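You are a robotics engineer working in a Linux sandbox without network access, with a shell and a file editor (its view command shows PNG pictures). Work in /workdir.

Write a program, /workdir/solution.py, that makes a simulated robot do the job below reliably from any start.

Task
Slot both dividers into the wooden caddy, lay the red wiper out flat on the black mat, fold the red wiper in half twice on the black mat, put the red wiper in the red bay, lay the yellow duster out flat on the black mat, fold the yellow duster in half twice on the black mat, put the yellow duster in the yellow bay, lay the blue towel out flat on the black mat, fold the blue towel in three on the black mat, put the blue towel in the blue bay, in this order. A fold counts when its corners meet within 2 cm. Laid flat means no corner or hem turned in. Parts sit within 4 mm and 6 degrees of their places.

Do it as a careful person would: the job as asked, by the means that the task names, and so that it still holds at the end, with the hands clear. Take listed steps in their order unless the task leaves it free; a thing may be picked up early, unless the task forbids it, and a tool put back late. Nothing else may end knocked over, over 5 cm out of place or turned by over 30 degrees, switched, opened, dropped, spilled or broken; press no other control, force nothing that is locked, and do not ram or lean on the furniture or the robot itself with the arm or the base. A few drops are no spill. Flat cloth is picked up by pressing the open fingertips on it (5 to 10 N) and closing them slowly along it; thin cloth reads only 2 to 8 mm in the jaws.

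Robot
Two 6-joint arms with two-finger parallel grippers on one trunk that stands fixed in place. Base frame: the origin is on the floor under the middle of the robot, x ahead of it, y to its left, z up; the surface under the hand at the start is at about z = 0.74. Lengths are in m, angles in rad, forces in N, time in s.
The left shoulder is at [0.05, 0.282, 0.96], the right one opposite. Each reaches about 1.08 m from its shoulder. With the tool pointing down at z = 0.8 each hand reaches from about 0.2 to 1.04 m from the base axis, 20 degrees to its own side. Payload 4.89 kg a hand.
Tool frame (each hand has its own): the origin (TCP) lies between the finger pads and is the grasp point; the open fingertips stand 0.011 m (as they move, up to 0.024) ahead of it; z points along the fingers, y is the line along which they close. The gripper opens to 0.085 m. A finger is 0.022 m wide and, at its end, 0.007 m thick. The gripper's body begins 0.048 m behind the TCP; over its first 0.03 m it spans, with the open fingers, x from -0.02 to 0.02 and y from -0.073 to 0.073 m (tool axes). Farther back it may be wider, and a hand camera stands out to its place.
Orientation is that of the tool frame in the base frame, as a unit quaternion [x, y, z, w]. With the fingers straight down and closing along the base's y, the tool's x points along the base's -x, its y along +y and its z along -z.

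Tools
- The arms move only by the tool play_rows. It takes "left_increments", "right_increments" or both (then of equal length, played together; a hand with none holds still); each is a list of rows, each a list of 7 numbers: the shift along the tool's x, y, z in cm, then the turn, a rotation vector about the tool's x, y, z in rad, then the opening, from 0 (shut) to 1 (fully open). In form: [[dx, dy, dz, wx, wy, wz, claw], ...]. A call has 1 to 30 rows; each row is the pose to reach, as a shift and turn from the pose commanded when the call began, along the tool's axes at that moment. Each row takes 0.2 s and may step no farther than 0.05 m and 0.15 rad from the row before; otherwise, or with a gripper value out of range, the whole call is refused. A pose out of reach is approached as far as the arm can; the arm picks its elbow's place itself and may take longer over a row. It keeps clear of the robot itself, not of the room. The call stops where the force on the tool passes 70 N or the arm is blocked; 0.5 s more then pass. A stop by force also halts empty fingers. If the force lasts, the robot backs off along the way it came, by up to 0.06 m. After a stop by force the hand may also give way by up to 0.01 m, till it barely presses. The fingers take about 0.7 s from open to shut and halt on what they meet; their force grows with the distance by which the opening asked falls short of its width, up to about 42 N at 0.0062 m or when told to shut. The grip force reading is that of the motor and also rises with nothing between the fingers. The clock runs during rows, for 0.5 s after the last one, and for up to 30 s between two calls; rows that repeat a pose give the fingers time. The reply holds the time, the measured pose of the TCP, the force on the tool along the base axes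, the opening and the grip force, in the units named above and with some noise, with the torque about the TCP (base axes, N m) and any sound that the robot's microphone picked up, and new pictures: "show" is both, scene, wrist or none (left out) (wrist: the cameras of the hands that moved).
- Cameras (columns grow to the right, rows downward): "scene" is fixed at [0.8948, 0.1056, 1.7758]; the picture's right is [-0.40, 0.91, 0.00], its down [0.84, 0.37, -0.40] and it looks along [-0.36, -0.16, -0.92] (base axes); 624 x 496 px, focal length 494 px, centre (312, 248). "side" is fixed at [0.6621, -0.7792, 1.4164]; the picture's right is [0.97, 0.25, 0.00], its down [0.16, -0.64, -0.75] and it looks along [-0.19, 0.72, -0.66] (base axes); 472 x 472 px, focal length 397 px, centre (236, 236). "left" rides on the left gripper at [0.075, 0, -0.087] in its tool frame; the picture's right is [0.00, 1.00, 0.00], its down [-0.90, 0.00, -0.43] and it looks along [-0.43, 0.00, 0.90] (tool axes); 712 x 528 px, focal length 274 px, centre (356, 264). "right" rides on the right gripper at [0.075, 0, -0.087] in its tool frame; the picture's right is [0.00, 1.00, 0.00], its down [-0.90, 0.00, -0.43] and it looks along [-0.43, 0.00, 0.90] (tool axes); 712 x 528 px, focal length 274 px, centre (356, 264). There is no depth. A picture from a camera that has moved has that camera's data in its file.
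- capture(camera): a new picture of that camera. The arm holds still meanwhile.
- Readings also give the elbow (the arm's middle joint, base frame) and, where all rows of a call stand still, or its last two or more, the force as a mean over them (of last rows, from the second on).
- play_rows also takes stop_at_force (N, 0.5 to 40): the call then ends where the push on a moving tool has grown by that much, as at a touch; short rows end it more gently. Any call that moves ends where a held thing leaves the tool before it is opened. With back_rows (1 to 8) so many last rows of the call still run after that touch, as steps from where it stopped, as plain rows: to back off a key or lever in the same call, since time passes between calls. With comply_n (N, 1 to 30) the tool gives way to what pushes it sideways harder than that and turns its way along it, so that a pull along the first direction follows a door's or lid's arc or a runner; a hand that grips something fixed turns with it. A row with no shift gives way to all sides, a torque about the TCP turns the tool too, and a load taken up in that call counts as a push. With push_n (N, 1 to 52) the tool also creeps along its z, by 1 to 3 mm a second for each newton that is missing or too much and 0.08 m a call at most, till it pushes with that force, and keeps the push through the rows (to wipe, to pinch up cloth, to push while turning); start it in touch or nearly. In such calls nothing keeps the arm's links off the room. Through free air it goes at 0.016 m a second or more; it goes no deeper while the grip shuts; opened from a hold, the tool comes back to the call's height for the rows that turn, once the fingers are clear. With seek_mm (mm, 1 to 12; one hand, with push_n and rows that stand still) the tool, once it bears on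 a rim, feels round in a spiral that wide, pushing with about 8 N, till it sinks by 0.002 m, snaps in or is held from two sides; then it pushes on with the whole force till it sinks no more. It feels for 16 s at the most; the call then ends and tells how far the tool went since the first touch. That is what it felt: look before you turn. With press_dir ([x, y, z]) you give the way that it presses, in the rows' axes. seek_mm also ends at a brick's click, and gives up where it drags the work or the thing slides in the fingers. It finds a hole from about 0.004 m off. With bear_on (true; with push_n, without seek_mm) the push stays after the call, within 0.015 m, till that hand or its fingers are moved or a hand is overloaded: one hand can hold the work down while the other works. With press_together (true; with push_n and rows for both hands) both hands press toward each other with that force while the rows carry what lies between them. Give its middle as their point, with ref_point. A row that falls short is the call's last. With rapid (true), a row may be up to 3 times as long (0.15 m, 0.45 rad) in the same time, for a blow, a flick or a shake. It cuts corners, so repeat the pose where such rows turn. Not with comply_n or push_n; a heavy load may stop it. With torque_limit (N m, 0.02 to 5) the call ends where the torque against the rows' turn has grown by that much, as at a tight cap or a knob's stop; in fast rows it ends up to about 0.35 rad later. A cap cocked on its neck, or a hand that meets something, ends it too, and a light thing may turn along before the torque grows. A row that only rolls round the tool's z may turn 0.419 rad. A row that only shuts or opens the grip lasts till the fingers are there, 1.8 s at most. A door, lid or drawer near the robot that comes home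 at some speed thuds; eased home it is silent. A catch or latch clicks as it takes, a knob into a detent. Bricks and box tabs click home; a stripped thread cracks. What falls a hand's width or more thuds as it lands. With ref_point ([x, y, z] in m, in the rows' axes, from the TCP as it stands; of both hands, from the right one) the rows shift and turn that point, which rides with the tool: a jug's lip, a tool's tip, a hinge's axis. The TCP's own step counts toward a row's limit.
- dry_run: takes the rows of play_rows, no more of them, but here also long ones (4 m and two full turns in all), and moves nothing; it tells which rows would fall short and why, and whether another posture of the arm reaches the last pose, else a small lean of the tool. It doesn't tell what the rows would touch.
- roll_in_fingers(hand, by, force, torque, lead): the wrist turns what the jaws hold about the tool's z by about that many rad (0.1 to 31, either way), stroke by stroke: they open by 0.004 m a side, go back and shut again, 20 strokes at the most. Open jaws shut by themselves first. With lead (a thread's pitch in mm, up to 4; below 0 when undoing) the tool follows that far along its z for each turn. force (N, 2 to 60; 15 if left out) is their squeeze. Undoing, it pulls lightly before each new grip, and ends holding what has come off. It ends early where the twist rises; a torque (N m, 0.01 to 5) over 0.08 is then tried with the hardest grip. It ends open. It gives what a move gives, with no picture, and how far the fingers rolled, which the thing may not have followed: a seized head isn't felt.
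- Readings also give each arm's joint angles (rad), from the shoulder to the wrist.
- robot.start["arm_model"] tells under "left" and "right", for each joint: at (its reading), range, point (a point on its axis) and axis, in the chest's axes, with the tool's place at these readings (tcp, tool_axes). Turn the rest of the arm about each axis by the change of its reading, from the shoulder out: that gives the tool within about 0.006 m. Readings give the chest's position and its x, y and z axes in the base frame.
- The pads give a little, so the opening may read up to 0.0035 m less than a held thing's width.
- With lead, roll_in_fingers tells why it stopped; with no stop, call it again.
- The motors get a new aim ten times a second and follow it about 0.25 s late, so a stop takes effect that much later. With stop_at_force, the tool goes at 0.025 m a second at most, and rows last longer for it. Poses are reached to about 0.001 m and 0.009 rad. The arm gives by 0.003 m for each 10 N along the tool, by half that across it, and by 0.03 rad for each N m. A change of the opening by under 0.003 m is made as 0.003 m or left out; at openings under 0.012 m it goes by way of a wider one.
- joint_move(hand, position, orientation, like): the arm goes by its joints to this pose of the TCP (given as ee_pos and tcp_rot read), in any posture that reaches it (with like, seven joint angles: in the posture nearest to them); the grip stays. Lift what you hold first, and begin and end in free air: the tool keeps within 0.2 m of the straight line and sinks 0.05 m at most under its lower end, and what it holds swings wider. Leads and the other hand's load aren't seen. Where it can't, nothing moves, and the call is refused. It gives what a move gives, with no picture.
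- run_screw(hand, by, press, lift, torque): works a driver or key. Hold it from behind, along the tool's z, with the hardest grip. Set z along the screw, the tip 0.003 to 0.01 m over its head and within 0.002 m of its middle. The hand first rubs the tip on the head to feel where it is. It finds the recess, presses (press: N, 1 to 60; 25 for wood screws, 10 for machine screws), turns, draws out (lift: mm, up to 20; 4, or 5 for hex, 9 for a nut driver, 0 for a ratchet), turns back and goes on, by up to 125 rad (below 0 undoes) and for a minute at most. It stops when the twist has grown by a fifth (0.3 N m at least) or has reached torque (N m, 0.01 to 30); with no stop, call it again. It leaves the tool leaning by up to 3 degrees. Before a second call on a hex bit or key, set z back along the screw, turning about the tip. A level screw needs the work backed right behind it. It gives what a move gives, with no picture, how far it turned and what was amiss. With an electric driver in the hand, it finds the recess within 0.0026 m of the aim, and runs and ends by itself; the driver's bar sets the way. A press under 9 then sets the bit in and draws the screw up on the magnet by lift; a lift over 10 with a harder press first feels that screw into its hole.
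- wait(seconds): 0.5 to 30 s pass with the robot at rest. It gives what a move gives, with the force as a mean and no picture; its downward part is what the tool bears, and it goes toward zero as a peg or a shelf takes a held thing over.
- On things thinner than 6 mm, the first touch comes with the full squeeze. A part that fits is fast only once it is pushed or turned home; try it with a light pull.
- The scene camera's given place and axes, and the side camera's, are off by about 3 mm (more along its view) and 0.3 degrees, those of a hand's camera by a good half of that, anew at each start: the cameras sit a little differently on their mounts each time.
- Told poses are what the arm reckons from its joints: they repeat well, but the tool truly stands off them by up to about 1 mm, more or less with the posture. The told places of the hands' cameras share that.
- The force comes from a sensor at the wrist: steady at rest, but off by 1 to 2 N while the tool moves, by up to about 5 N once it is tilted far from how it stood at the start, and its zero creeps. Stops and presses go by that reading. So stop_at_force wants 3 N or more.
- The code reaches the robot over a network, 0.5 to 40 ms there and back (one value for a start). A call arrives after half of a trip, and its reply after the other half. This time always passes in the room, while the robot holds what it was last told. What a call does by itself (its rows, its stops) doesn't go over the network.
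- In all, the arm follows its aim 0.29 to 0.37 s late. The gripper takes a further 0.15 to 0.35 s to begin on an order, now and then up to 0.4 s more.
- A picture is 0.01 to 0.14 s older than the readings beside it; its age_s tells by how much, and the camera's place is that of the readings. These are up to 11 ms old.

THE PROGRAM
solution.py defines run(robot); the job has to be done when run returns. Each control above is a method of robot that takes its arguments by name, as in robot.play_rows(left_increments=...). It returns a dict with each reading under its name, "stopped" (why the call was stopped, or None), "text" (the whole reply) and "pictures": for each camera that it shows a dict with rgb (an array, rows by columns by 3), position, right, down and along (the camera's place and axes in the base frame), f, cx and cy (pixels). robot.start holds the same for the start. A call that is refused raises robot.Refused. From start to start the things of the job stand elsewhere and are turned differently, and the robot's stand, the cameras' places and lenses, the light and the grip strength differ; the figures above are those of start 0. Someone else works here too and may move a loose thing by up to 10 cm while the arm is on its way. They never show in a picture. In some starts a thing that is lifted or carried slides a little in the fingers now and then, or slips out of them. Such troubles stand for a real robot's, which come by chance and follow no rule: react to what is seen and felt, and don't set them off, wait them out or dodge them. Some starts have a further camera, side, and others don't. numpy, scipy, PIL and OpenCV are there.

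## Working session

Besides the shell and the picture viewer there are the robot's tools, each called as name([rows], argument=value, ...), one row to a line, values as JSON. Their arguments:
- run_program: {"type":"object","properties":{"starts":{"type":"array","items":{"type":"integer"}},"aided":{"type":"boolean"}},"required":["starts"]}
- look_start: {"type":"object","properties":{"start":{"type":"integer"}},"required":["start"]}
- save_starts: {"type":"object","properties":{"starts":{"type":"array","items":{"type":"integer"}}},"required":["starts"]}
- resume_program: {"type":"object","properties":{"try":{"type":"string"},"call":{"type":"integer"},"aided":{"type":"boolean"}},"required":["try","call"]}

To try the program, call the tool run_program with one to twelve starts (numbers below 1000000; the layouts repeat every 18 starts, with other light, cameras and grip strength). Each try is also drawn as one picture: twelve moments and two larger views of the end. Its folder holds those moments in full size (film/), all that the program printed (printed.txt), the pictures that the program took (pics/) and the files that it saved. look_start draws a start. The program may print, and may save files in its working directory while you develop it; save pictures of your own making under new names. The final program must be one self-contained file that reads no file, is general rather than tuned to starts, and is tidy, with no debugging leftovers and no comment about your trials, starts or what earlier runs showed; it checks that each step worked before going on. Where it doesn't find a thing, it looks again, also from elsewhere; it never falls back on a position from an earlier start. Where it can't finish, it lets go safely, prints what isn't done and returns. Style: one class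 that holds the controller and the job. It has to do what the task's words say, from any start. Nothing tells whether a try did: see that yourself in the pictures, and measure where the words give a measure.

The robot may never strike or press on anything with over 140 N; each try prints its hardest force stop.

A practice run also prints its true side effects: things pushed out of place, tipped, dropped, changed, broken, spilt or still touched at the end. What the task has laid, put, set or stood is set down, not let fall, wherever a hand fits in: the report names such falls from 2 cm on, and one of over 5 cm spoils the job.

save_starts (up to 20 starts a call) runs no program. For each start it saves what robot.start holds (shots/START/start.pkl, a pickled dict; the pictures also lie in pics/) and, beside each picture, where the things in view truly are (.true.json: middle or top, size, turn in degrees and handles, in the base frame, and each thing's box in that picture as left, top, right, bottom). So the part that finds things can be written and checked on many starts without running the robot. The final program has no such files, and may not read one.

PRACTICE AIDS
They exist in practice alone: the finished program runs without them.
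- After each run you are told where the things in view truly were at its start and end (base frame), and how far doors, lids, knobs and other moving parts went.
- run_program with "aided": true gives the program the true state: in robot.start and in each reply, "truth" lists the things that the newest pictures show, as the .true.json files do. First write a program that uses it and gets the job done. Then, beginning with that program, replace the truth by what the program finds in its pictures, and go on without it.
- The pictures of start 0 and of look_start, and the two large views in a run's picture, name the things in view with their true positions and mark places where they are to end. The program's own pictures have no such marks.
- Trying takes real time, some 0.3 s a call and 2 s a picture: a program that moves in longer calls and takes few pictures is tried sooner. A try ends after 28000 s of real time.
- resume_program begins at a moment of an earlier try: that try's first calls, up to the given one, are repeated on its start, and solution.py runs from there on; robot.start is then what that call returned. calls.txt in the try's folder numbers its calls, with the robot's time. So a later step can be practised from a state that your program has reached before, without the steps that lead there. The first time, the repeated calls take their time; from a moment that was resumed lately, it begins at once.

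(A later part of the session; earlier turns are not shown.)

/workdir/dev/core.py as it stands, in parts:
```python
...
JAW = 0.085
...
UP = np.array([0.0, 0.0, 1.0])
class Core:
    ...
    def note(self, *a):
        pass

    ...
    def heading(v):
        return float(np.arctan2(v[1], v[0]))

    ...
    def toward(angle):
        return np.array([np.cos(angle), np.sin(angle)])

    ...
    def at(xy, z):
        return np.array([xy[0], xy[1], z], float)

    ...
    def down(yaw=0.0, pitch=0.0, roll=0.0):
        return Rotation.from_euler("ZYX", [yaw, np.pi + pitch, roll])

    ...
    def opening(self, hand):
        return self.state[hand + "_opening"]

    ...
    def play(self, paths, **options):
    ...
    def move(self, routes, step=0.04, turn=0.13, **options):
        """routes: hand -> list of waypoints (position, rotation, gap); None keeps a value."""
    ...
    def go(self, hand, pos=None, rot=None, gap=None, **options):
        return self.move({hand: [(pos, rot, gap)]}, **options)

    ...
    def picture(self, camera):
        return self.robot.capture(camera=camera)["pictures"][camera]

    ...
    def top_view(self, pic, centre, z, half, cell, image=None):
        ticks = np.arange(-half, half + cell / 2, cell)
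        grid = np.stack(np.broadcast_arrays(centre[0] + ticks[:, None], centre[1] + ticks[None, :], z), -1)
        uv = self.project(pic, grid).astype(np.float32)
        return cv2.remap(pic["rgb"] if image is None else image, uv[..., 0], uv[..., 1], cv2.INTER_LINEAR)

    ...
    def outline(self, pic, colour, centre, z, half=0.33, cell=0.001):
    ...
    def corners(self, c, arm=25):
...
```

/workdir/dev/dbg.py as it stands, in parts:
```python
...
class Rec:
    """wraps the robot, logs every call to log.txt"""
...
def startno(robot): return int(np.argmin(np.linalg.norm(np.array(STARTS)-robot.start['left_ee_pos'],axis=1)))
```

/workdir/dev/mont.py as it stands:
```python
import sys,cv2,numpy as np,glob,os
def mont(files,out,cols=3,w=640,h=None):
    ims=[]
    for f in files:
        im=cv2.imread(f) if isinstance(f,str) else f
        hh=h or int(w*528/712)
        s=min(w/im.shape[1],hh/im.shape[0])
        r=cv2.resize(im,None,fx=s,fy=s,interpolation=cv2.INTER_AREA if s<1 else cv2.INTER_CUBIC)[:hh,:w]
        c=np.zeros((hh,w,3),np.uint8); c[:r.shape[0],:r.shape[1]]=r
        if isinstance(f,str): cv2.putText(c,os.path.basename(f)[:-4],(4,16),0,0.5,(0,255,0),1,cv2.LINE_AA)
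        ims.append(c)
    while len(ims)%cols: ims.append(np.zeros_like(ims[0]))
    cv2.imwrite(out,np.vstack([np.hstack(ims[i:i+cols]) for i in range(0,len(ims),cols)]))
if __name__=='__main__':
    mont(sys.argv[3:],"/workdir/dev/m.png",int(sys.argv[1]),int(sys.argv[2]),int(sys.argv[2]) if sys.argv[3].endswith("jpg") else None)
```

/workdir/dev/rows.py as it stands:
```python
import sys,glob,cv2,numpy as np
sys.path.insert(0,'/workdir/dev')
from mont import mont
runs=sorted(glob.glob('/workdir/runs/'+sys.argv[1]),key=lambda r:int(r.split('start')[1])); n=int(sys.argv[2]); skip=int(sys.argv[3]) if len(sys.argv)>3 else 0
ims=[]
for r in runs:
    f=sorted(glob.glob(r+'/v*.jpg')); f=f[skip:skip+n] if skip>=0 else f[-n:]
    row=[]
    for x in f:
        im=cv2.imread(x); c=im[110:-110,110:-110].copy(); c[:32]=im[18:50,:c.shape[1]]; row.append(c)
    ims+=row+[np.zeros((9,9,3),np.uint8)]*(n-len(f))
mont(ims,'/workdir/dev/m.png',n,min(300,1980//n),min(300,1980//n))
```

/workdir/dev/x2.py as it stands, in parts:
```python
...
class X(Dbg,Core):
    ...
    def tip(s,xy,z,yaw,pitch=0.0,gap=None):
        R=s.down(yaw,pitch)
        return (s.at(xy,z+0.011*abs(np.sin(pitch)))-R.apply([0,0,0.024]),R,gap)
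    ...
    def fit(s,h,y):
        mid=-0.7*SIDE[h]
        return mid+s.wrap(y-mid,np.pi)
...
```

View /workdir/dev/m.png

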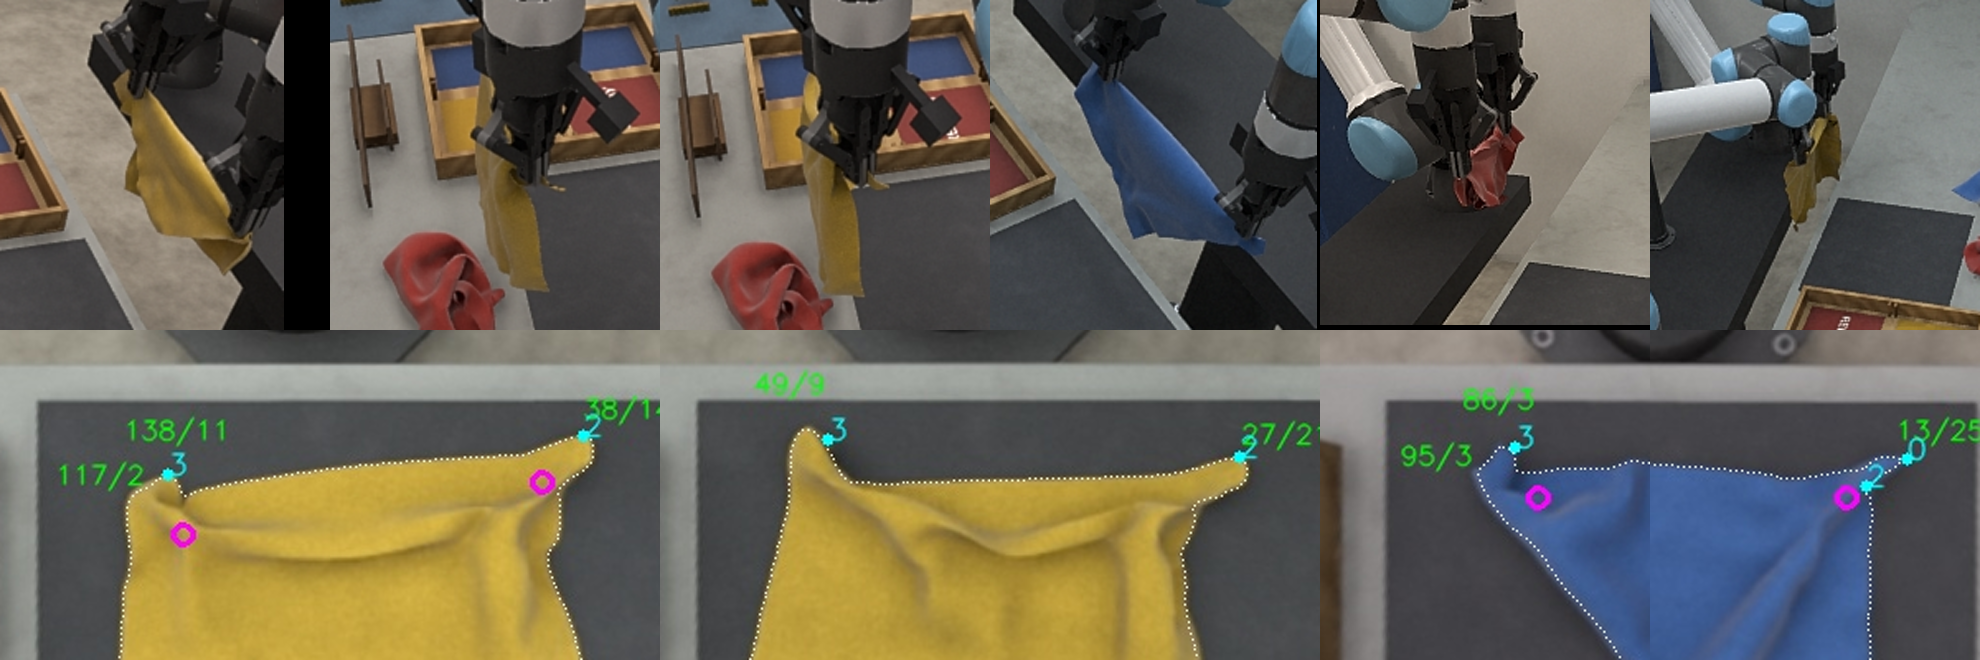

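```bash
cd /workdir
cat > dev/e8.py <<'EOF'
def run(robot):
    k=startno(robot); r=Rec(robot); s=X(r); s.mat=m=np.array(r.T['black mat']['top'])
    h='left'; z=0.74; var={1:'A',3:'A',4:'H',0:'B'}[k]
    t=r.T['blue towel']; home=np.array(t['own_corners'][3])[:2]+[-0.03,0]
    def see(tag):
        s.go(h,s.at(home+[0.06,0],0.86),s.down(0),JAW)
        pic=s.picture(h)
        c=s.outline(pic,'blue',home+[0.06,0],0.742,half=0.2)
        im=s.top_view(pic,home+[0.03,0],0.742,0.075,0.0005)[...,::-1].copy(); cv2.putText(im,tag,(3,20),0,0.7,(0,255,255),2,cv2.LINE_AA); cv2.imwrite(f'p{r.n:03d}.jpg',im)
        tc=np.array(r.T['blue towel']['own_corners'][3])
        return min(s.corners(c),key=lambda q:np.linalg.norm(q['point']-tc[:2]))
    kk=see('start')
    for end in ([0.008,0.006,0.005,0.004,0.003,0] if k!=3 else [0.004,0.004,0.002,0.002,0,0]):
        gap=0.045; u=kk['inward']
        if var=='A': p=kk['point']+u*0.033; y=s.heading(u); sh=u*0
        if var=='B': p=kk['point']+u*0.03; y=s.fit(h,s.heading(u)+np.pi/2); sh=u*0.02
        if var=='H':
            e=s.toward(s.heading(u)-np.pi/4); n=s.toward(s.heading(u)+np.pi/4); p=kk['point']+e*0.03+n*0.012; y=s.heading(n); sh=e*0.02
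        s.move({h:[s.tip(p,z+0.05,y,0,gap),s.tip(p,z+0.004,y)]})
        s.play({h:[(s.pos[h]+s.at(sh,0)*f,s.rot[h],gap+(end-gap)*f) for f in [0,0,0,0,.2,.4,.6,.8,1,1]]},push_n=6); o1=s.opening(h); g1=s.state['left_gripper_force']
        s.go(h,s.pos[h]+UP*0.02)
        pic=s.picture(h); cv2.imwrite(f'p{r.n:03d}.jpg',pic['rgb'][180:420,236:476,::-1])
        y2=y-s.heading(u)
        s.go(h,*s.tip(home+[0.12,0],z+0.22,y2)); o2=s.opening(h)
        s.move({h:[s.tip(home+[0.06,0],z+0.06,y2),s.tip(home+[0.03,0],z+0.012,y2)]}); home=home-[0.008,0]
        s.note('RES',var,end,o1,g1,o2)
        s.go(h,gap=0.045); s.go(h,s.pos[h]+UP*0.04)
        kk=see(f'{var}{end*1000:.0f} o{o1*1000:.1f}/{o2*1000:.1f} g{g1:.0f}')
    r.wait(seconds=8); see('later')
EOF
cat dev/core.py dev/dbg.py dev/x2.py dev/e8.py > solution.py
```

```text
(no output)
```

run_program(starts=[0,1,3,4], aided=true)

```text
start 0: the program ran to its end; ended at 119 s after 65 calls; force stops 0; side effects: none; picture: runs/009_start0/film.png
truly, at the start (base frame, m): long divider middle [0.747, -0.226, 0.772], turned -93.0 degrees; short divider middle [0.707, -0.224, 0.772], turned -93.0 degrees; red wiper middle [0.679, 0.157, 0.757], its own corners [[0.66, 0.254, 0.741], [0.626, 0.16, 0.741], [0.69, 0.133, 0.756], [0.663, 0.202, 0.76]], 22% lying open; black mat top [0.412, 0.125, 0.744], turned -90.0 degrees; red bay top [0.372, -0.155, 0.746], turned -90.0 degrees; yellow duster middle [0.84, 0.041, 0.757], its own corners [[0.856, 0.148, 0.744], [0.843, 0.069, 0.741], [0.777, -0.064, 0.741], [0.908, 0.047, 0.741]], 27% lying open; yellow bay top [0.562, -0.155, 0.746], turned -90.0 degrees; blue towel middle [0.606, 0.414, 0.757], its own corners [[0.647, 0.501, 0.741], [0.653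, 0.398, 0.741], [0.601, 0.326, 0.741], [0.5, 0.364, 0.741]], 27% lying open; blue bay top [0.467, -0.31, 0.746], turned -90.0 degrees; wooden caddy middle [0.467, -0.225, 0.762], turned -90.0 degrees; divider rest middle [0.727, -0.225, 0.752], turned -93.0 degrees; red scrap tray middle [0.627, 0.565, 0.756], turned -90.0 degrees
truly, at the end (base frame, m): long divider middle [0.747, -0.226, 0.772], turned -93.0 degrees; short divider middle [0.707, -0.224, 0.772], turned -93.0 degrees; red wiper middle [0.679, 0.157, 0.757], its own corners [[0.66, 0.254, 0.741], [0.626, 0.16, 0.741], [0.69, 0.133, 0.756], [0.663, 0.202, 0.76]], 22% lying open; black mat top [0.412, 0.125, 0.744], turned -90.0 degrees; red bay top [0.372, -0.155, 0.746], turned -90.0 degrees; yellow duster middle [0.84, 0.041, 0.757], its own corners [[0.856, 0.148, 0.744], [0.843, 0.069, 0.741], [0.777, -0.064, 0.741], [0.908, 0.047, 0.741]], 27% lying open; yellow bay top [0.562, -0.155, 0.746], turned -90.0 degrees; blue towel middle [0.503, 0.374, 0.756], its own corners [[0.468, 0.402, 0.745], [0.558, 0.401, 0.741], [0.481, 0.345, 0.741], [0.432, 0.365, 0.753]], 22% lying open; blue bay top [0.467, -0.31, 0.746], turned -90.0 degrees; red scrap tray middle [0.627, 0.565, 0.756], turned -90.0 degrees; wooden caddy middle [0.467, -0.225, 0.762], turned -90.0 degrees; divider rest middle [0.727, -0.225, 0.752], turned -93.0 degrees; blue impeller middle [0.577, 0.69, 0.758], turned -78.0 degrees; cracked impeller middle [0.687, 0.69, 0.758], turned -90.0 degrees

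start 1: the program ran to its end; ended at 101 s after 65 calls; force stops 0; side effects: none; picture: runs/009_start1/film.png
truly, at the start (base frame, m): long divider middle [0.806, -0.235, 0.772], turned -95.0 degrees; short divider middle [0.766, -0.232, 0.772], turned -95.0 degrees; red wiper middle [0.73, -0.007, 0.757], its own corners [[0.682, 0.086, 0.741], [0.691, -0.011, 0.741], [0.792, -0.046, 0.741], [0.757, 0.059, 0.741]], 25% lying open; black mat top [0.462, 0.025, 0.744], turned -90.0 degrees; red bay top [0.422, -0.255, 0.746], turned -90.0 degrees; yellow duster middle [0.959, 0.036, 0.754], its own corners [[0.949, 0.148, 0.745], [0.959, 0.052, 0.741], [0.945, -0.09, 0.741], [1.03, 0.049, 0.741]], 26% lying open; yellow bay top [0.612, -0.255, 0.746], turned -90.0 degrees; blue towel middle [0.72, 0.284, 0.754], its own corners [[0.732, 0.382, 0.741], [0.773, 0.289, 0.741], [0.73, 0.195, 0.741], [0.595, 0.231, 0.741]], 33% lying open; blue bay top [0.517, -0.41, 0.746], turned -90.0 degrees; wooden caddy middle [0.517, -0.325, 0.762], turned -90.0 degrees; divider rest middle [0.786, -0.234, 0.752], turned -95.0 degrees
truly, at the end (base frame, m): long divider middle [0.806, -0.235, 0.772], turned -95.0 degrees; short divider middle [0.766, -0.232, 0.772], turned -95.0 degrees; red wiper middle [0.73, -0.007, 0.757], its own corners [[0.682, 0.086, 0.741], [0.691, -0.011, 0.741], [0.792, -0.046, 0.741], [0.757, 0.059, 0.741]], 25% lying open; black mat top [0.462, 0.025, 0.744], turned -90.0 degrees; red bay top [0.422, -0.255, 0.746], turned -90.0 degrees; yellow duster middle [0.959, 0.036, 0.754], its own corners [[0.949, 0.148, 0.745], [0.959, 0.052, 0.741], [0.945, -0.09, 0.741], [1.03, 0.049, 0.741]], 26% lying open; yellow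 bay top [0.612, -0.255, 0.746], turned -90.0 degrees; blue towel middle [0.648, 0.23, 0.755], its own corners [[0.733, 0.249, 0.747], [0.627, 0.32, 0.741], [0.655, 0.182, 0.741], [0.505, 0.225, 0.747]], 31% lying open; blue bay top [0.517, -0.41, 0.746], turned -90.0 degrees; red scrap tray middle [0.677, 0.465, 0.756], turned -90.0 degrees; wooden caddy middle [0.517, -0.325, 0.762], turned -90.0 degrees; divider rest middle [0.786, -0.234, 0.752], turned -95.0 degrees; blue impeller middle [0.627, 0.59, 0.758], turned -78.0 degrees; cracked impeller middle [0.737, 0.59, 0.758], turned -90.0 degrees

start 3: the program ran to its end; ended at 102 s after 65 calls; force stops 0; side effects: none; picture: runs/009_start3/film.png
truly, at the start (base frame, m): long divider middle [0.759, -0.328, 0.772], turned -72.0 degrees; short divider middle [0.721, -0.34, 0.772], turned -72.0 degrees; red wiper middle [0.678, 0.01, 0.754], its own corners [[0.61, 0.095, 0.741], [0.616, 0.013, 0.741], [0.701, -0.025, 0.741], [0.677, 0.074, 0.745]], 30% lying open; black mat top [0.412, 0.025, 0.744], turned -90.0 degrees; red bay top [0.372, -0.255, 0.746], turned -90.0 degrees; yellow duster middle [0.821, 0.035, 0.753], its own corners [[0.815, 0.149, 0.743], [0.803, 0.058, 0.74], [0.768, -0.093, 0.741], [0.904, 0.06, 0.741]], 32% lying open; yellow bay top [0.562, -0.255, 0.746], turned -90.0 degrees; blue towel middle [0.629, 0.283, 0.758], its own corners [[0.653, 0.384, 0.741], [0.683, 0.272, 0.741], [0.654, 0.191, 0.741], [0.504, 0.235, 0.741]], 33% lying open; blue bay top [0.467, -0.41, 0.746], turned -90.0 degrees; wooden caddy middle [0.467, -0.325, 0.762], turned -90.0 degrees; divider rest middle [0.74, -0.334, 0.752], turned -72.0 degrees; red scrap tray middle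 [0.627, 0.465, 0.756], turned -90.0 degrees
truly, at the end (base frame, m): long divider middle [0.759, -0.328, 0.772], turned -72.0 degrees; short divider middle [0.721, -0.34, 0.772], turned -72.0 degrees; red wiper middle [0.678, 0.01, 0.754], its own corners [[0.61, 0.095, 0.741], [0.616, 0.013, 0.741], [0.701, -0.025, 0.741], [0.677, 0.074, 0.745]], 30% lying open; black mat top [0.412, 0.025, 0.744], turned -90.0 degrees; red bay top [0.372, -0.255, 0.746], turned -90.0 degrees; yellow duster middle [0.821, 0.035, 0.753], its own corners [[0.815, 0.149, 0.743], [0.803, 0.058, 0.74], [0.768, -0.093, 0.741], [0.904, 0.06, 0.741]], 32% lying open; yellow bay top [0.562, -0.255, 0.746], turned -90.0 degrees; blue towel middle [0.539, 0.237, 0.755], its own corners [[0.513, 0.283, 0.741], [0.585, 0.241, 0.741], [0.562, 0.286, 0.746], [0.419, 0.246, 0.741]], 26% lying open; blue bay top [0.467, -0.41, 0.746], turned -90.0 degrees; red scrap tray middle [0.627, 0.465, 0.756], turned -90.0 degrees; wooden caddy middle [0.467, -0.325, 0.762], turned -90.0 degrees; blue impeller middle [0.577, 0.59, 0.758], turned -78.0 degrees; divider rest middle [0.74, -0.334, 0.752], turned -72.0 degrees; cracked impeller middle [0.687, 0.59, 0.758], turned -90.0 degrees

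start 4: the program ran to its end; ended at 107 s after 65 calls; force stops 0; side effects: none; picture: runs/009_start4/film.png
truly, at the start (base frame, m): long divider middle [0.807, -0.296, 0.772], turned -84.0 degrees; short divider middle [0.767, -0.3, 0.772], turned -84.0 degrees; red wiper middle [0.713, 0.046, 0.756], its own corners [[0.658, 0.137, 0.741], [0.666, 0.048, 0.741], [0.756, 0.022, 0.741], [0.737, 0.111, 0.743]], 22% lying open; black mat top [0.462, 0.025, 0.744], turned -90.0 degrees; red bay top [0.422, -0.255, 0.746], turned -90.0 degrees; yellow duster middle [0.926, 0.032, 0.754], its own corners [[0.902, 0.147, 0.741], [0.901, 0.059, 0.741], [0.915, -0.089, 0.741], [1.004, 0.055, 0.741]], 30% lying open; yellow bay top [0.612, -0.255, 0.746], turned -90.0 degrees; blue towel middle [0.677, 0.297, 0.757], its own corners [[0.746, 0.383, 0.741], [0.731, 0.27, 0.741], [0.674, 0.212, 0.741], [0.557, 0.255, 0.741]], 30% lying open; blue bay top [0.517, -0.41, 0.746], turned -90.0 degrees; divider rest middle [0.787, -0.298, 0.752], turned -84.0 degrees; wooden caddy middle [0.517, -0.325, 0.762], turned -90.0 degrees; short stitching lock middle [0.672, -0.64, 0.748], turned -96.0 degrees; long stitching lock middle [0.802, -0.64, 0.748], turned -87.0 degrees; long stitching lock middle [0.672, -0.69, 0.748], turned -90.0 degrees; medium stitching lock middle [0.802, -0.69, 0.748], turned -93.0 degrees
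truly, at the end (base frame, m): long divider middle [0.807, -0.296, 0.772], turned -84.0 degrees; short divider middle [0.767, -0.3, 0.772], turned -84.0 degrees; red wiper middle [0.713, 0.046, 0.756], its own corners [[0.658, 0.137, 0.741], [0.666, 0.048, 0.741], [0.756, 0.022, 0.741], [0.737, 0.111, 0.743]], 22% lying open; black mat top [0.462, 0.025, 0.744], turned -90.0 degrees; red bay top [0.422, -0.255, 0.746], turned -90.0 degrees; yellow duster middle [0.926, 0.032, 0.754], its own corners [[0.902, 0.147, 0.741], [0.901, 0.059, 0.741], [0.915, -0.089, 0.741], [1.004, 0.055, 0.741]], 30% lying open; yellow bay top [0.612, -0.255, 0.746], turned -90.0 degrees; blue towel middle [0.571, 0.275, 0.759], its own corners [[0.648, 0.314, 0.741], [0.613, 0.307, 0.741], [0.545, 0.235, 0.741], [0.513, 0.276, 0.75]], 22% lying open; blue bay top [0.517, -0.41, 0.746], turned -90.0 degrees; red scrap tray middle [0.677, 0.465, 0.756], turned -90.0 degrees; divider rest middle [0.787, -0.298, 0.752], turned -84.0 degrees; wooden caddy middle [0.517, -0.325, 0.762], turned -90.0 degrees; blue impeller middle [0.627, 0.59, 0.758], turned -78.0 degrees; short stitching lock middle [0.672, -0.64, 0.748], turned -96.0 degrees; cracked impeller middle [0.737, 0.59, 0.758], turned -90.0 degrees; long stitching lock middle [0.802, -0.64, 0.748], turned -87.0 degrees
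```

```bash
cd /workdir; grep -hE 'TXT|STOP' runs/009*/log.txt | cut -c1-200; python3 -c "
import glob,cv2,sys
sys.path.insert(0,'dev')
from mont import mont
import numpy as np
ims=[]
for r in sorted(glob.glob('runs/009*')):
    f=sorted(glob.glob(r+'/p*.jpg')); ims+=[cv2.imread(x) for x in [f[0]]+f[1:-1:2]+f[2::2]+f[-1:]]
mont(ims,'dev/m.png',7,200,200)"
```

```text
#5 10.0  | L [0.6096, 0.2445, 0.7819] F[0.1, 0.0, -0.8] o8.0 g0.1 j6 1.215 STOP stopped in row 1 (left hand): the held thing left the tool; the commanded pose is now the measured one
#17 27.4  | L [0.6269, 0.2445, 0.8845] F[0.1, 0.3, -0.7] o6.1 g0.1 j6 0.988 STOP stopped in row 4 (left hand): the held thing left the tool; the commanded pose is now the measured one
```

View /workdir/dev/m.png

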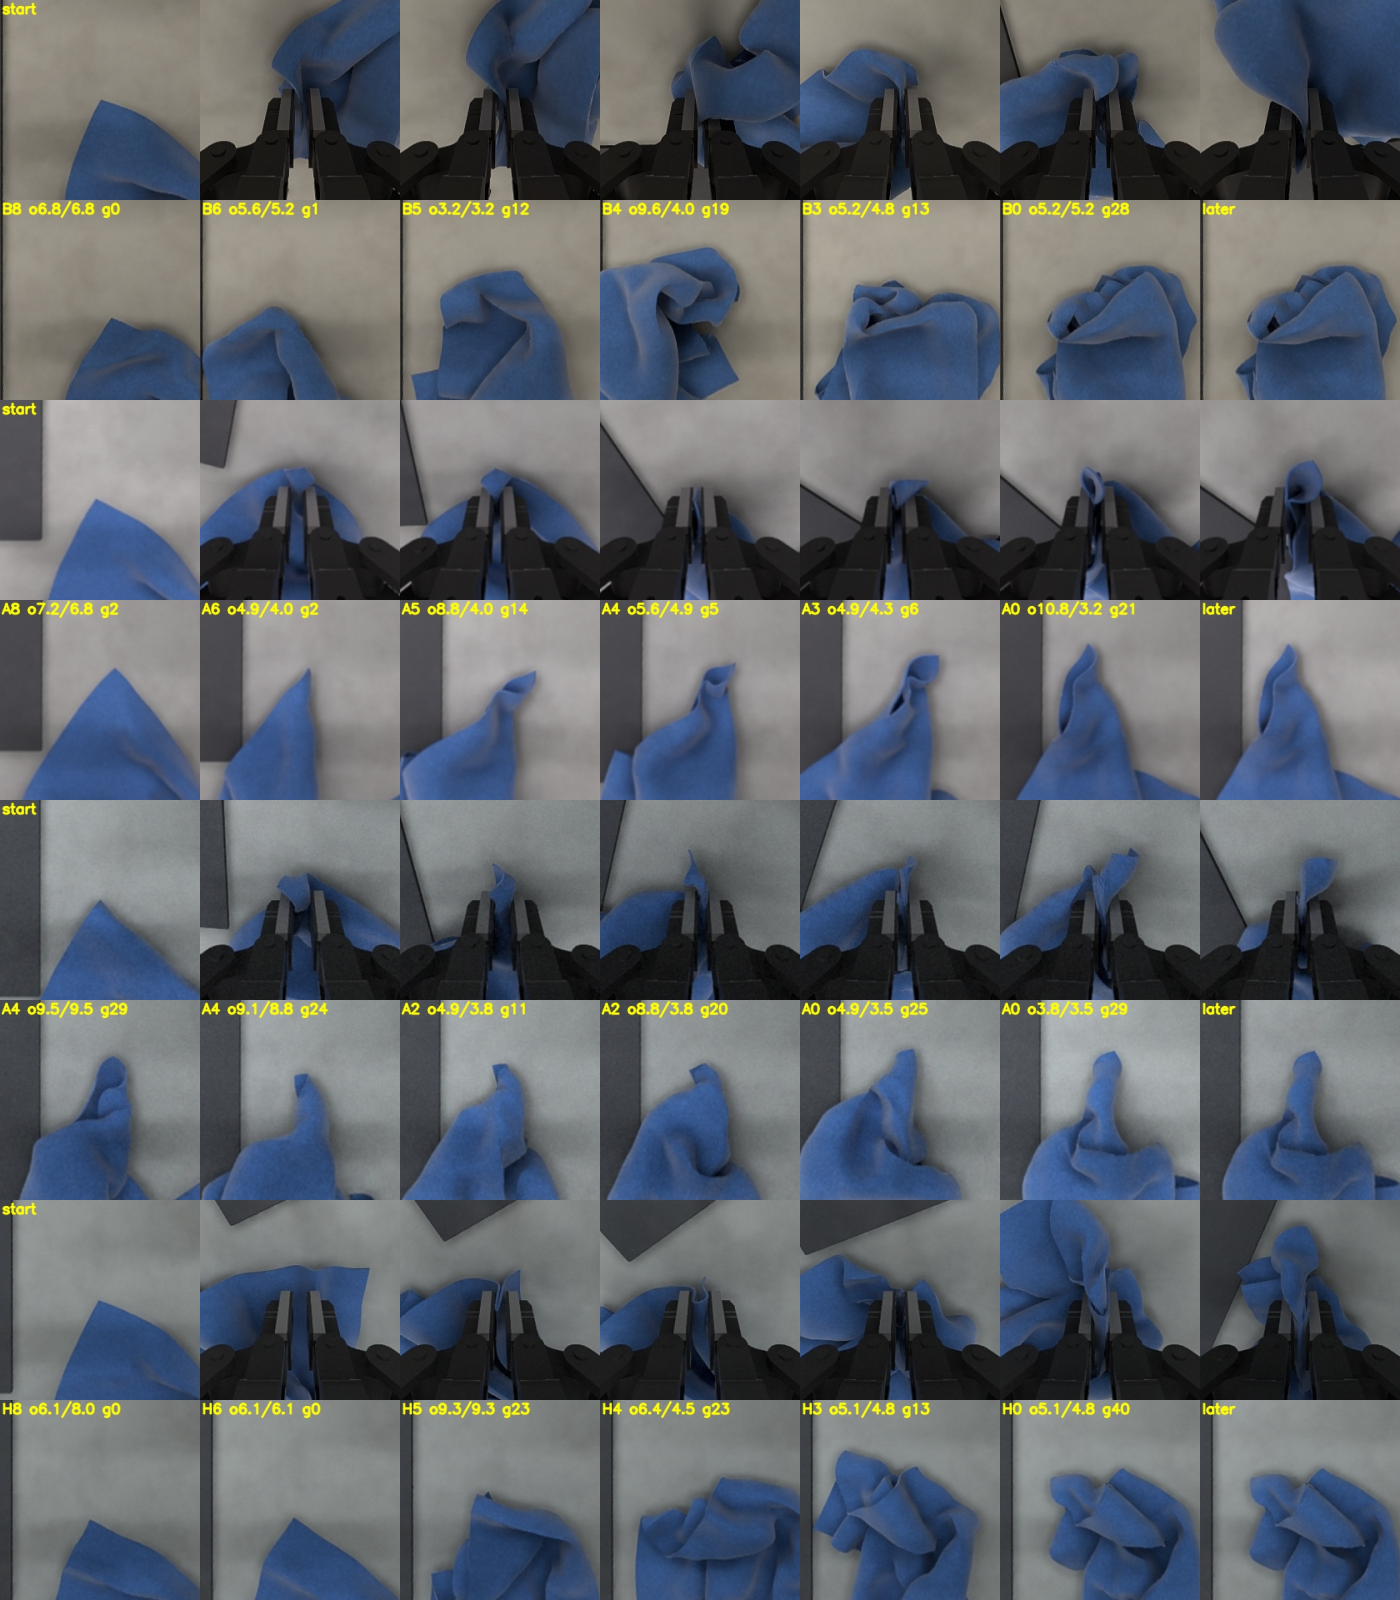

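```bash
cd /workdir; ls; ls dev runs; cat dev/core.py
```

```text
dev
pics
runs
shots
solution.py
start0
dev:
base.py
core.py
dbg.py
e1.py
e2.py
e3.py
e4.py
e5.py
e6.py
e7.py
e8.py
m.png
m_scene0.png
m_scene1.png
m_scene2.png
mont.py
rows.py
show.py
x1.py
x2.py

runs:
002_start0
003_start0
004_start0
004_start1
004_start2
004_start3
004_start4
004_start5
005_start0
005_start1
005_start14
005_start3
005_start4
005_start5
006_start1
006_start4
006_start5
007_start3
008_start0
008_start1
008_start2
008_start3
008_start4
008_start5
009_start0
009_start1
009_start3
009_start4
import cv2
import numpy as np
from scipy import ndimage
from scipy.spatial.transform import Rotation

HANDS = ("left", "right")
JAW = 0.085
CAMERA = np.array([0.075, 0.0, -0.087])
UP = np.array([0.0, 0.0, 1.0])


class Core:
    def __init__(self, robot):
        self.robot = robot
        self.state = dict(robot.start)
        self.pos, self.rot, self.gap, self.unsure = {}, {}, {}, set()
        for hand in HANDS:
            self.pos[hand], self.rot[hand] = self.measured(hand)
            self.gap[hand] = 0.0 if self.opening(hand) < 0.012 else min(JAW, self.opening(hand))

    def note(self, *a):
        pass

    # ---- geometry
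    @staticmethod
    def unit(v):
        return np.asarray(v, float) / max(np.linalg.norm(v), 1e-9)

    @staticmethod
    def heading(v):
        return float(np.arctan2(v[1], v[0]))

    @staticmethod
    def toward(angle):
        return np.array([np.cos(angle), np.sin(angle)])

    @staticmethod
    def wrap(angle, period=2 * np.pi):
        return (angle + period / 2) % period - period / 2

    @staticmethod
    def at(xy, z):
        return np.array([xy[0], xy[1], z], float)

    @staticmethod
    def down(yaw=0.0, pitch=0.0, roll=0.0):
        return Rotation.from_euler("ZYX", [yaw, np.pi + pitch, roll])

    def yaw(self, rot):
        return self.wrap(self.heading(rot.apply([0, 1, 0])) - np.pi / 2)

    # ---- motion
    def measured(self, hand):
        return np.array(self.state[hand + "_ee_pos"]), Rotation.from_quat(self.state[hand + "_tcp_rot"])

    def opening(self, hand):
        return self.state[hand + "_opening"]

    def force(self, hand):
        return np.array(self.state[hand + "_wrist_force"])

    def play(self, paths, **options):
        count = max(len(p) for p in paths.values())
        paths = {h: list(p) + [p[-1]] * (count - len(p)) for h, p in paths.items()}
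        for first in range(0, count, 30):
            rows = {}
            for hand, path in paths.items():
                back = self.rot[hand].inv()
                rows[hand + "_increments"] = [
                    [*(100 * back.apply(p - self.pos[hand])).tolist(), *(back * r).as_rotvec().tolist(), float(np.clip(g / JAW, 0, 1))]
                    for p, r, g in path[first:first + 30]]
            reply = self.robot.play_rows(**rows, **options)
            self.state.update(reply)
            for hand, path in paths.items():
                before = self.rot[hand]
                self.pos[hand], self.rot[hand], self.gap[hand] = path[min(first + 30, count) - 1]
                pos, rot = self.measured(hand)
                loose = reply["stopped"] or "push_n" in options or "comply_n" in options
                if loose or hand in self.unsure or np.linalg.norm(pos - self.pos[hand]) > 0.003:
                    self.pos[hand] = pos
                if (rot * self.rot[hand].inv()).magnitude() > 0.03:
                    self.rot[hand] = rot
                (self.unsure.add if loose else self.unsure.discard)(hand)
            if reply["stopped"]:
                break
        return reply

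    def move(self, routes, step=0.04, turn=0.13, **options):
        """routes: hand -> list of waypoints (position, rotation, gap); None keeps a value."""
        paths = {hand: [] for hand in routes}
        now = {hand: (self.pos[hand], self.rot[hand], self.gap[hand]) for hand in routes}
        for leg in range(max(len(r) for r in routes.values())):
            goal, count = {}, 1
            for hand, route in routes.items():
                point = route[min(leg, len(route) - 1)]
                point = point if isinstance(point, tuple) else (point,)
                point += (None,) * (3 - len(point))
                p, r, g = (old if new is None else new for old, new in zip(now[hand], point))
                goal[hand] = (np.asarray(p, float), r, g)
                count = max(count, np.linalg.norm(p - now[hand][0]) / step, (now[hand][1].inv() * r).magnitude() / turn)
            count = int(np.ceil(count))
            for hand in routes:
                (p0, r0, _), (p1, r1, g) = now[hand], goal[hand]
                spin = (r0.inv() * r1).as_rotvec()
                paths[hand] += [(p0 + (p1 - p0) * k / count, r0 * Rotation.from_rotvec(spin * k / count), g)
                                for k in range(1, count + 1)]
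            now = goal
        return self.play(paths, **options)

    def go(self, hand, pos=None, rot=None, gap=None, **options):
        return self.move({hand: [(pos, rot, gap)]}, **options)

    # ---- vision
    def picture(self, camera):
        return self.robot.capture(camera=camera)["pictures"][camera]

    @staticmethod
    def project(pic, points):
        d = np.asarray(points, float) - pic["position"]
        depth = np.maximum(d @ pic["along"], 1e-6)
        return np.stack([pic["cx"] + pic["f"] * (d @ pic["right"]) / depth - 0.5,
                         pic["cy"] + pic["f"] * (d @ pic["down"]) / depth - 0.5], -1)

    def top_view(self, pic, centre, z, half, cell, image=None):
        ticks = np.arange(-half, half + cell / 2, cell)
        grid = np.stack(np.broadcast_arrays(centre[0] + ticks[:, None], centre[1] + ticks[None, :], z), -1)
        uv = self.project(pic, grid).astype(np.float32)
        return cv2.remap(pic["rgb"] if image is None else image, uv[..., 0], uv[..., 1], cv2.INTER_LINEAR)

    @staticmethod
    def colour_mask(rgb, colour):
        h, s, v = cv2.split(cv2.cvtColor(rgb.astype(np.float32) / 255, cv2.COLOR_RGB2HSV))
        hue, width, sat = {"red": (2, 15, 0.42), "yellow": (47, 11, 0.45), "blue": (216, 16, 0.38)}[colour]
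        return (np.abs((h - hue + 180) % 360 - 180) < width) & (s > sat) & (v > 0.1)

    def outline(self, pic, colour, centre, z, half=0.33, cell=0.001):
        view = self.top_view(pic, centre, z, half, cell)
        mask = self.colour_mask(cv2.GaussianBlur(view, (0, 0), 0.8), colour)
        ys = centre[1] - half + cell * np.arange(mask.shape[1]); xs = centre[0] - half + cell * np.arange(mask.shape[1])
        mask &= ~((ys[None, :] < self.mat[1] - 0.186) & (xs[:, None] < self.mat[0] + 0.28))
        mask = cv2.morphologyEx(mask.astype(np.uint8), cv2.MORPH_CLOSE, np.ones((3, 3), np.uint8))
        contours = [c[:, 0, ::-1] * cell + np.asarray(centre[:2]) - half
                    for c in cv2.findContours(mask, cv2.RETR_EXTERNAL, cv2.CHAIN_APPROX_NONE)[0]
                    if cv2.contourArea(c) * cell ** 2 > 0.002]
        self.view = (view, np.asarray(centre[:2]) - half, cell)
        if not contours:
            return None
        c = min(contours, key=lambda c: np.linalg.norm(c.mean(0) - centre[:2]))
        c = ndimage.gaussian_filter1d(c, 1.0, axis=0, mode="wrap")
        c = np.vstack([c, c[:1]])
        run = np.r_[0, np.cumsum(np.linalg.norm(np.diff(c, axis=0), axis=1))]
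        s = np.arange(0, run[-1], 0.001)
        c = np.stack([np.interp(s, run, c[:, 0]), np.interp(s, run, c[:, 1])], 1)
        return c if self.area(c) > 0 else c[::-1]

    @staticmethod
    def area(c):
        return 0.5 * float(np.sum(c[:, 0] * np.roll(c[:, 1], -1) - c[:, 1] * np.roll(c[:, 0], -1)))

    def corners(self, c, arm=25):
        n = len(c)
        a, b = c - np.roll(c, 10, 0), np.roll(c, -10, 0) - c
        bend = np.arctan2(a[:, 0] * b[:, 1] - a[:, 1] * b[:, 0], np.sum(a * b, 1))
        found = []
        for i in np.flatnonzero((bend > 0.6) & (bend == ndimage.maximum_filter1d(bend, 21, mode="wrap"))):
            sides = []
            for way in (-1, 1):
                pts = c[(i + way * np.arange(4, arm)) % n]
                mid = pts.mean(0)
                d = np.linalg.svd(pts - mid)[2][0]
                d = d * np.sign(d @ (pts[-1] - pts[0]))
                length = arm
                for k in range(10, n // 2, 3):
                    q = c[(i + way * np.arange(2, k)) % n]
                    t = self.unit(q[-1] - q[0])
                    if np.abs((q - q[0]) @ [-t[1], t[0]]).max() > 0.002 + 0.00003 * k:
                        break
                    length = k
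                sides.append((mid, d, length / 1000))
            (m0, d0, l0), (m1, d1, l1) = sides
            angle = np.arccos(np.clip(d0 @ d1, -1, 1))
            tip = m0 + d0 * np.linalg.lstsq(np.stack([d0, -d1], 1), m1 - m0, rcond=None)[0][0]
            found.append(dict(index=i, point=c[i], inward=self.unit(d0 + d1), angle=np.degrees(angle),
                              blunt=np.linalg.norm(tip - c[i]), runs=(l0, l1), sides=(d0, d1)))
        return found
```

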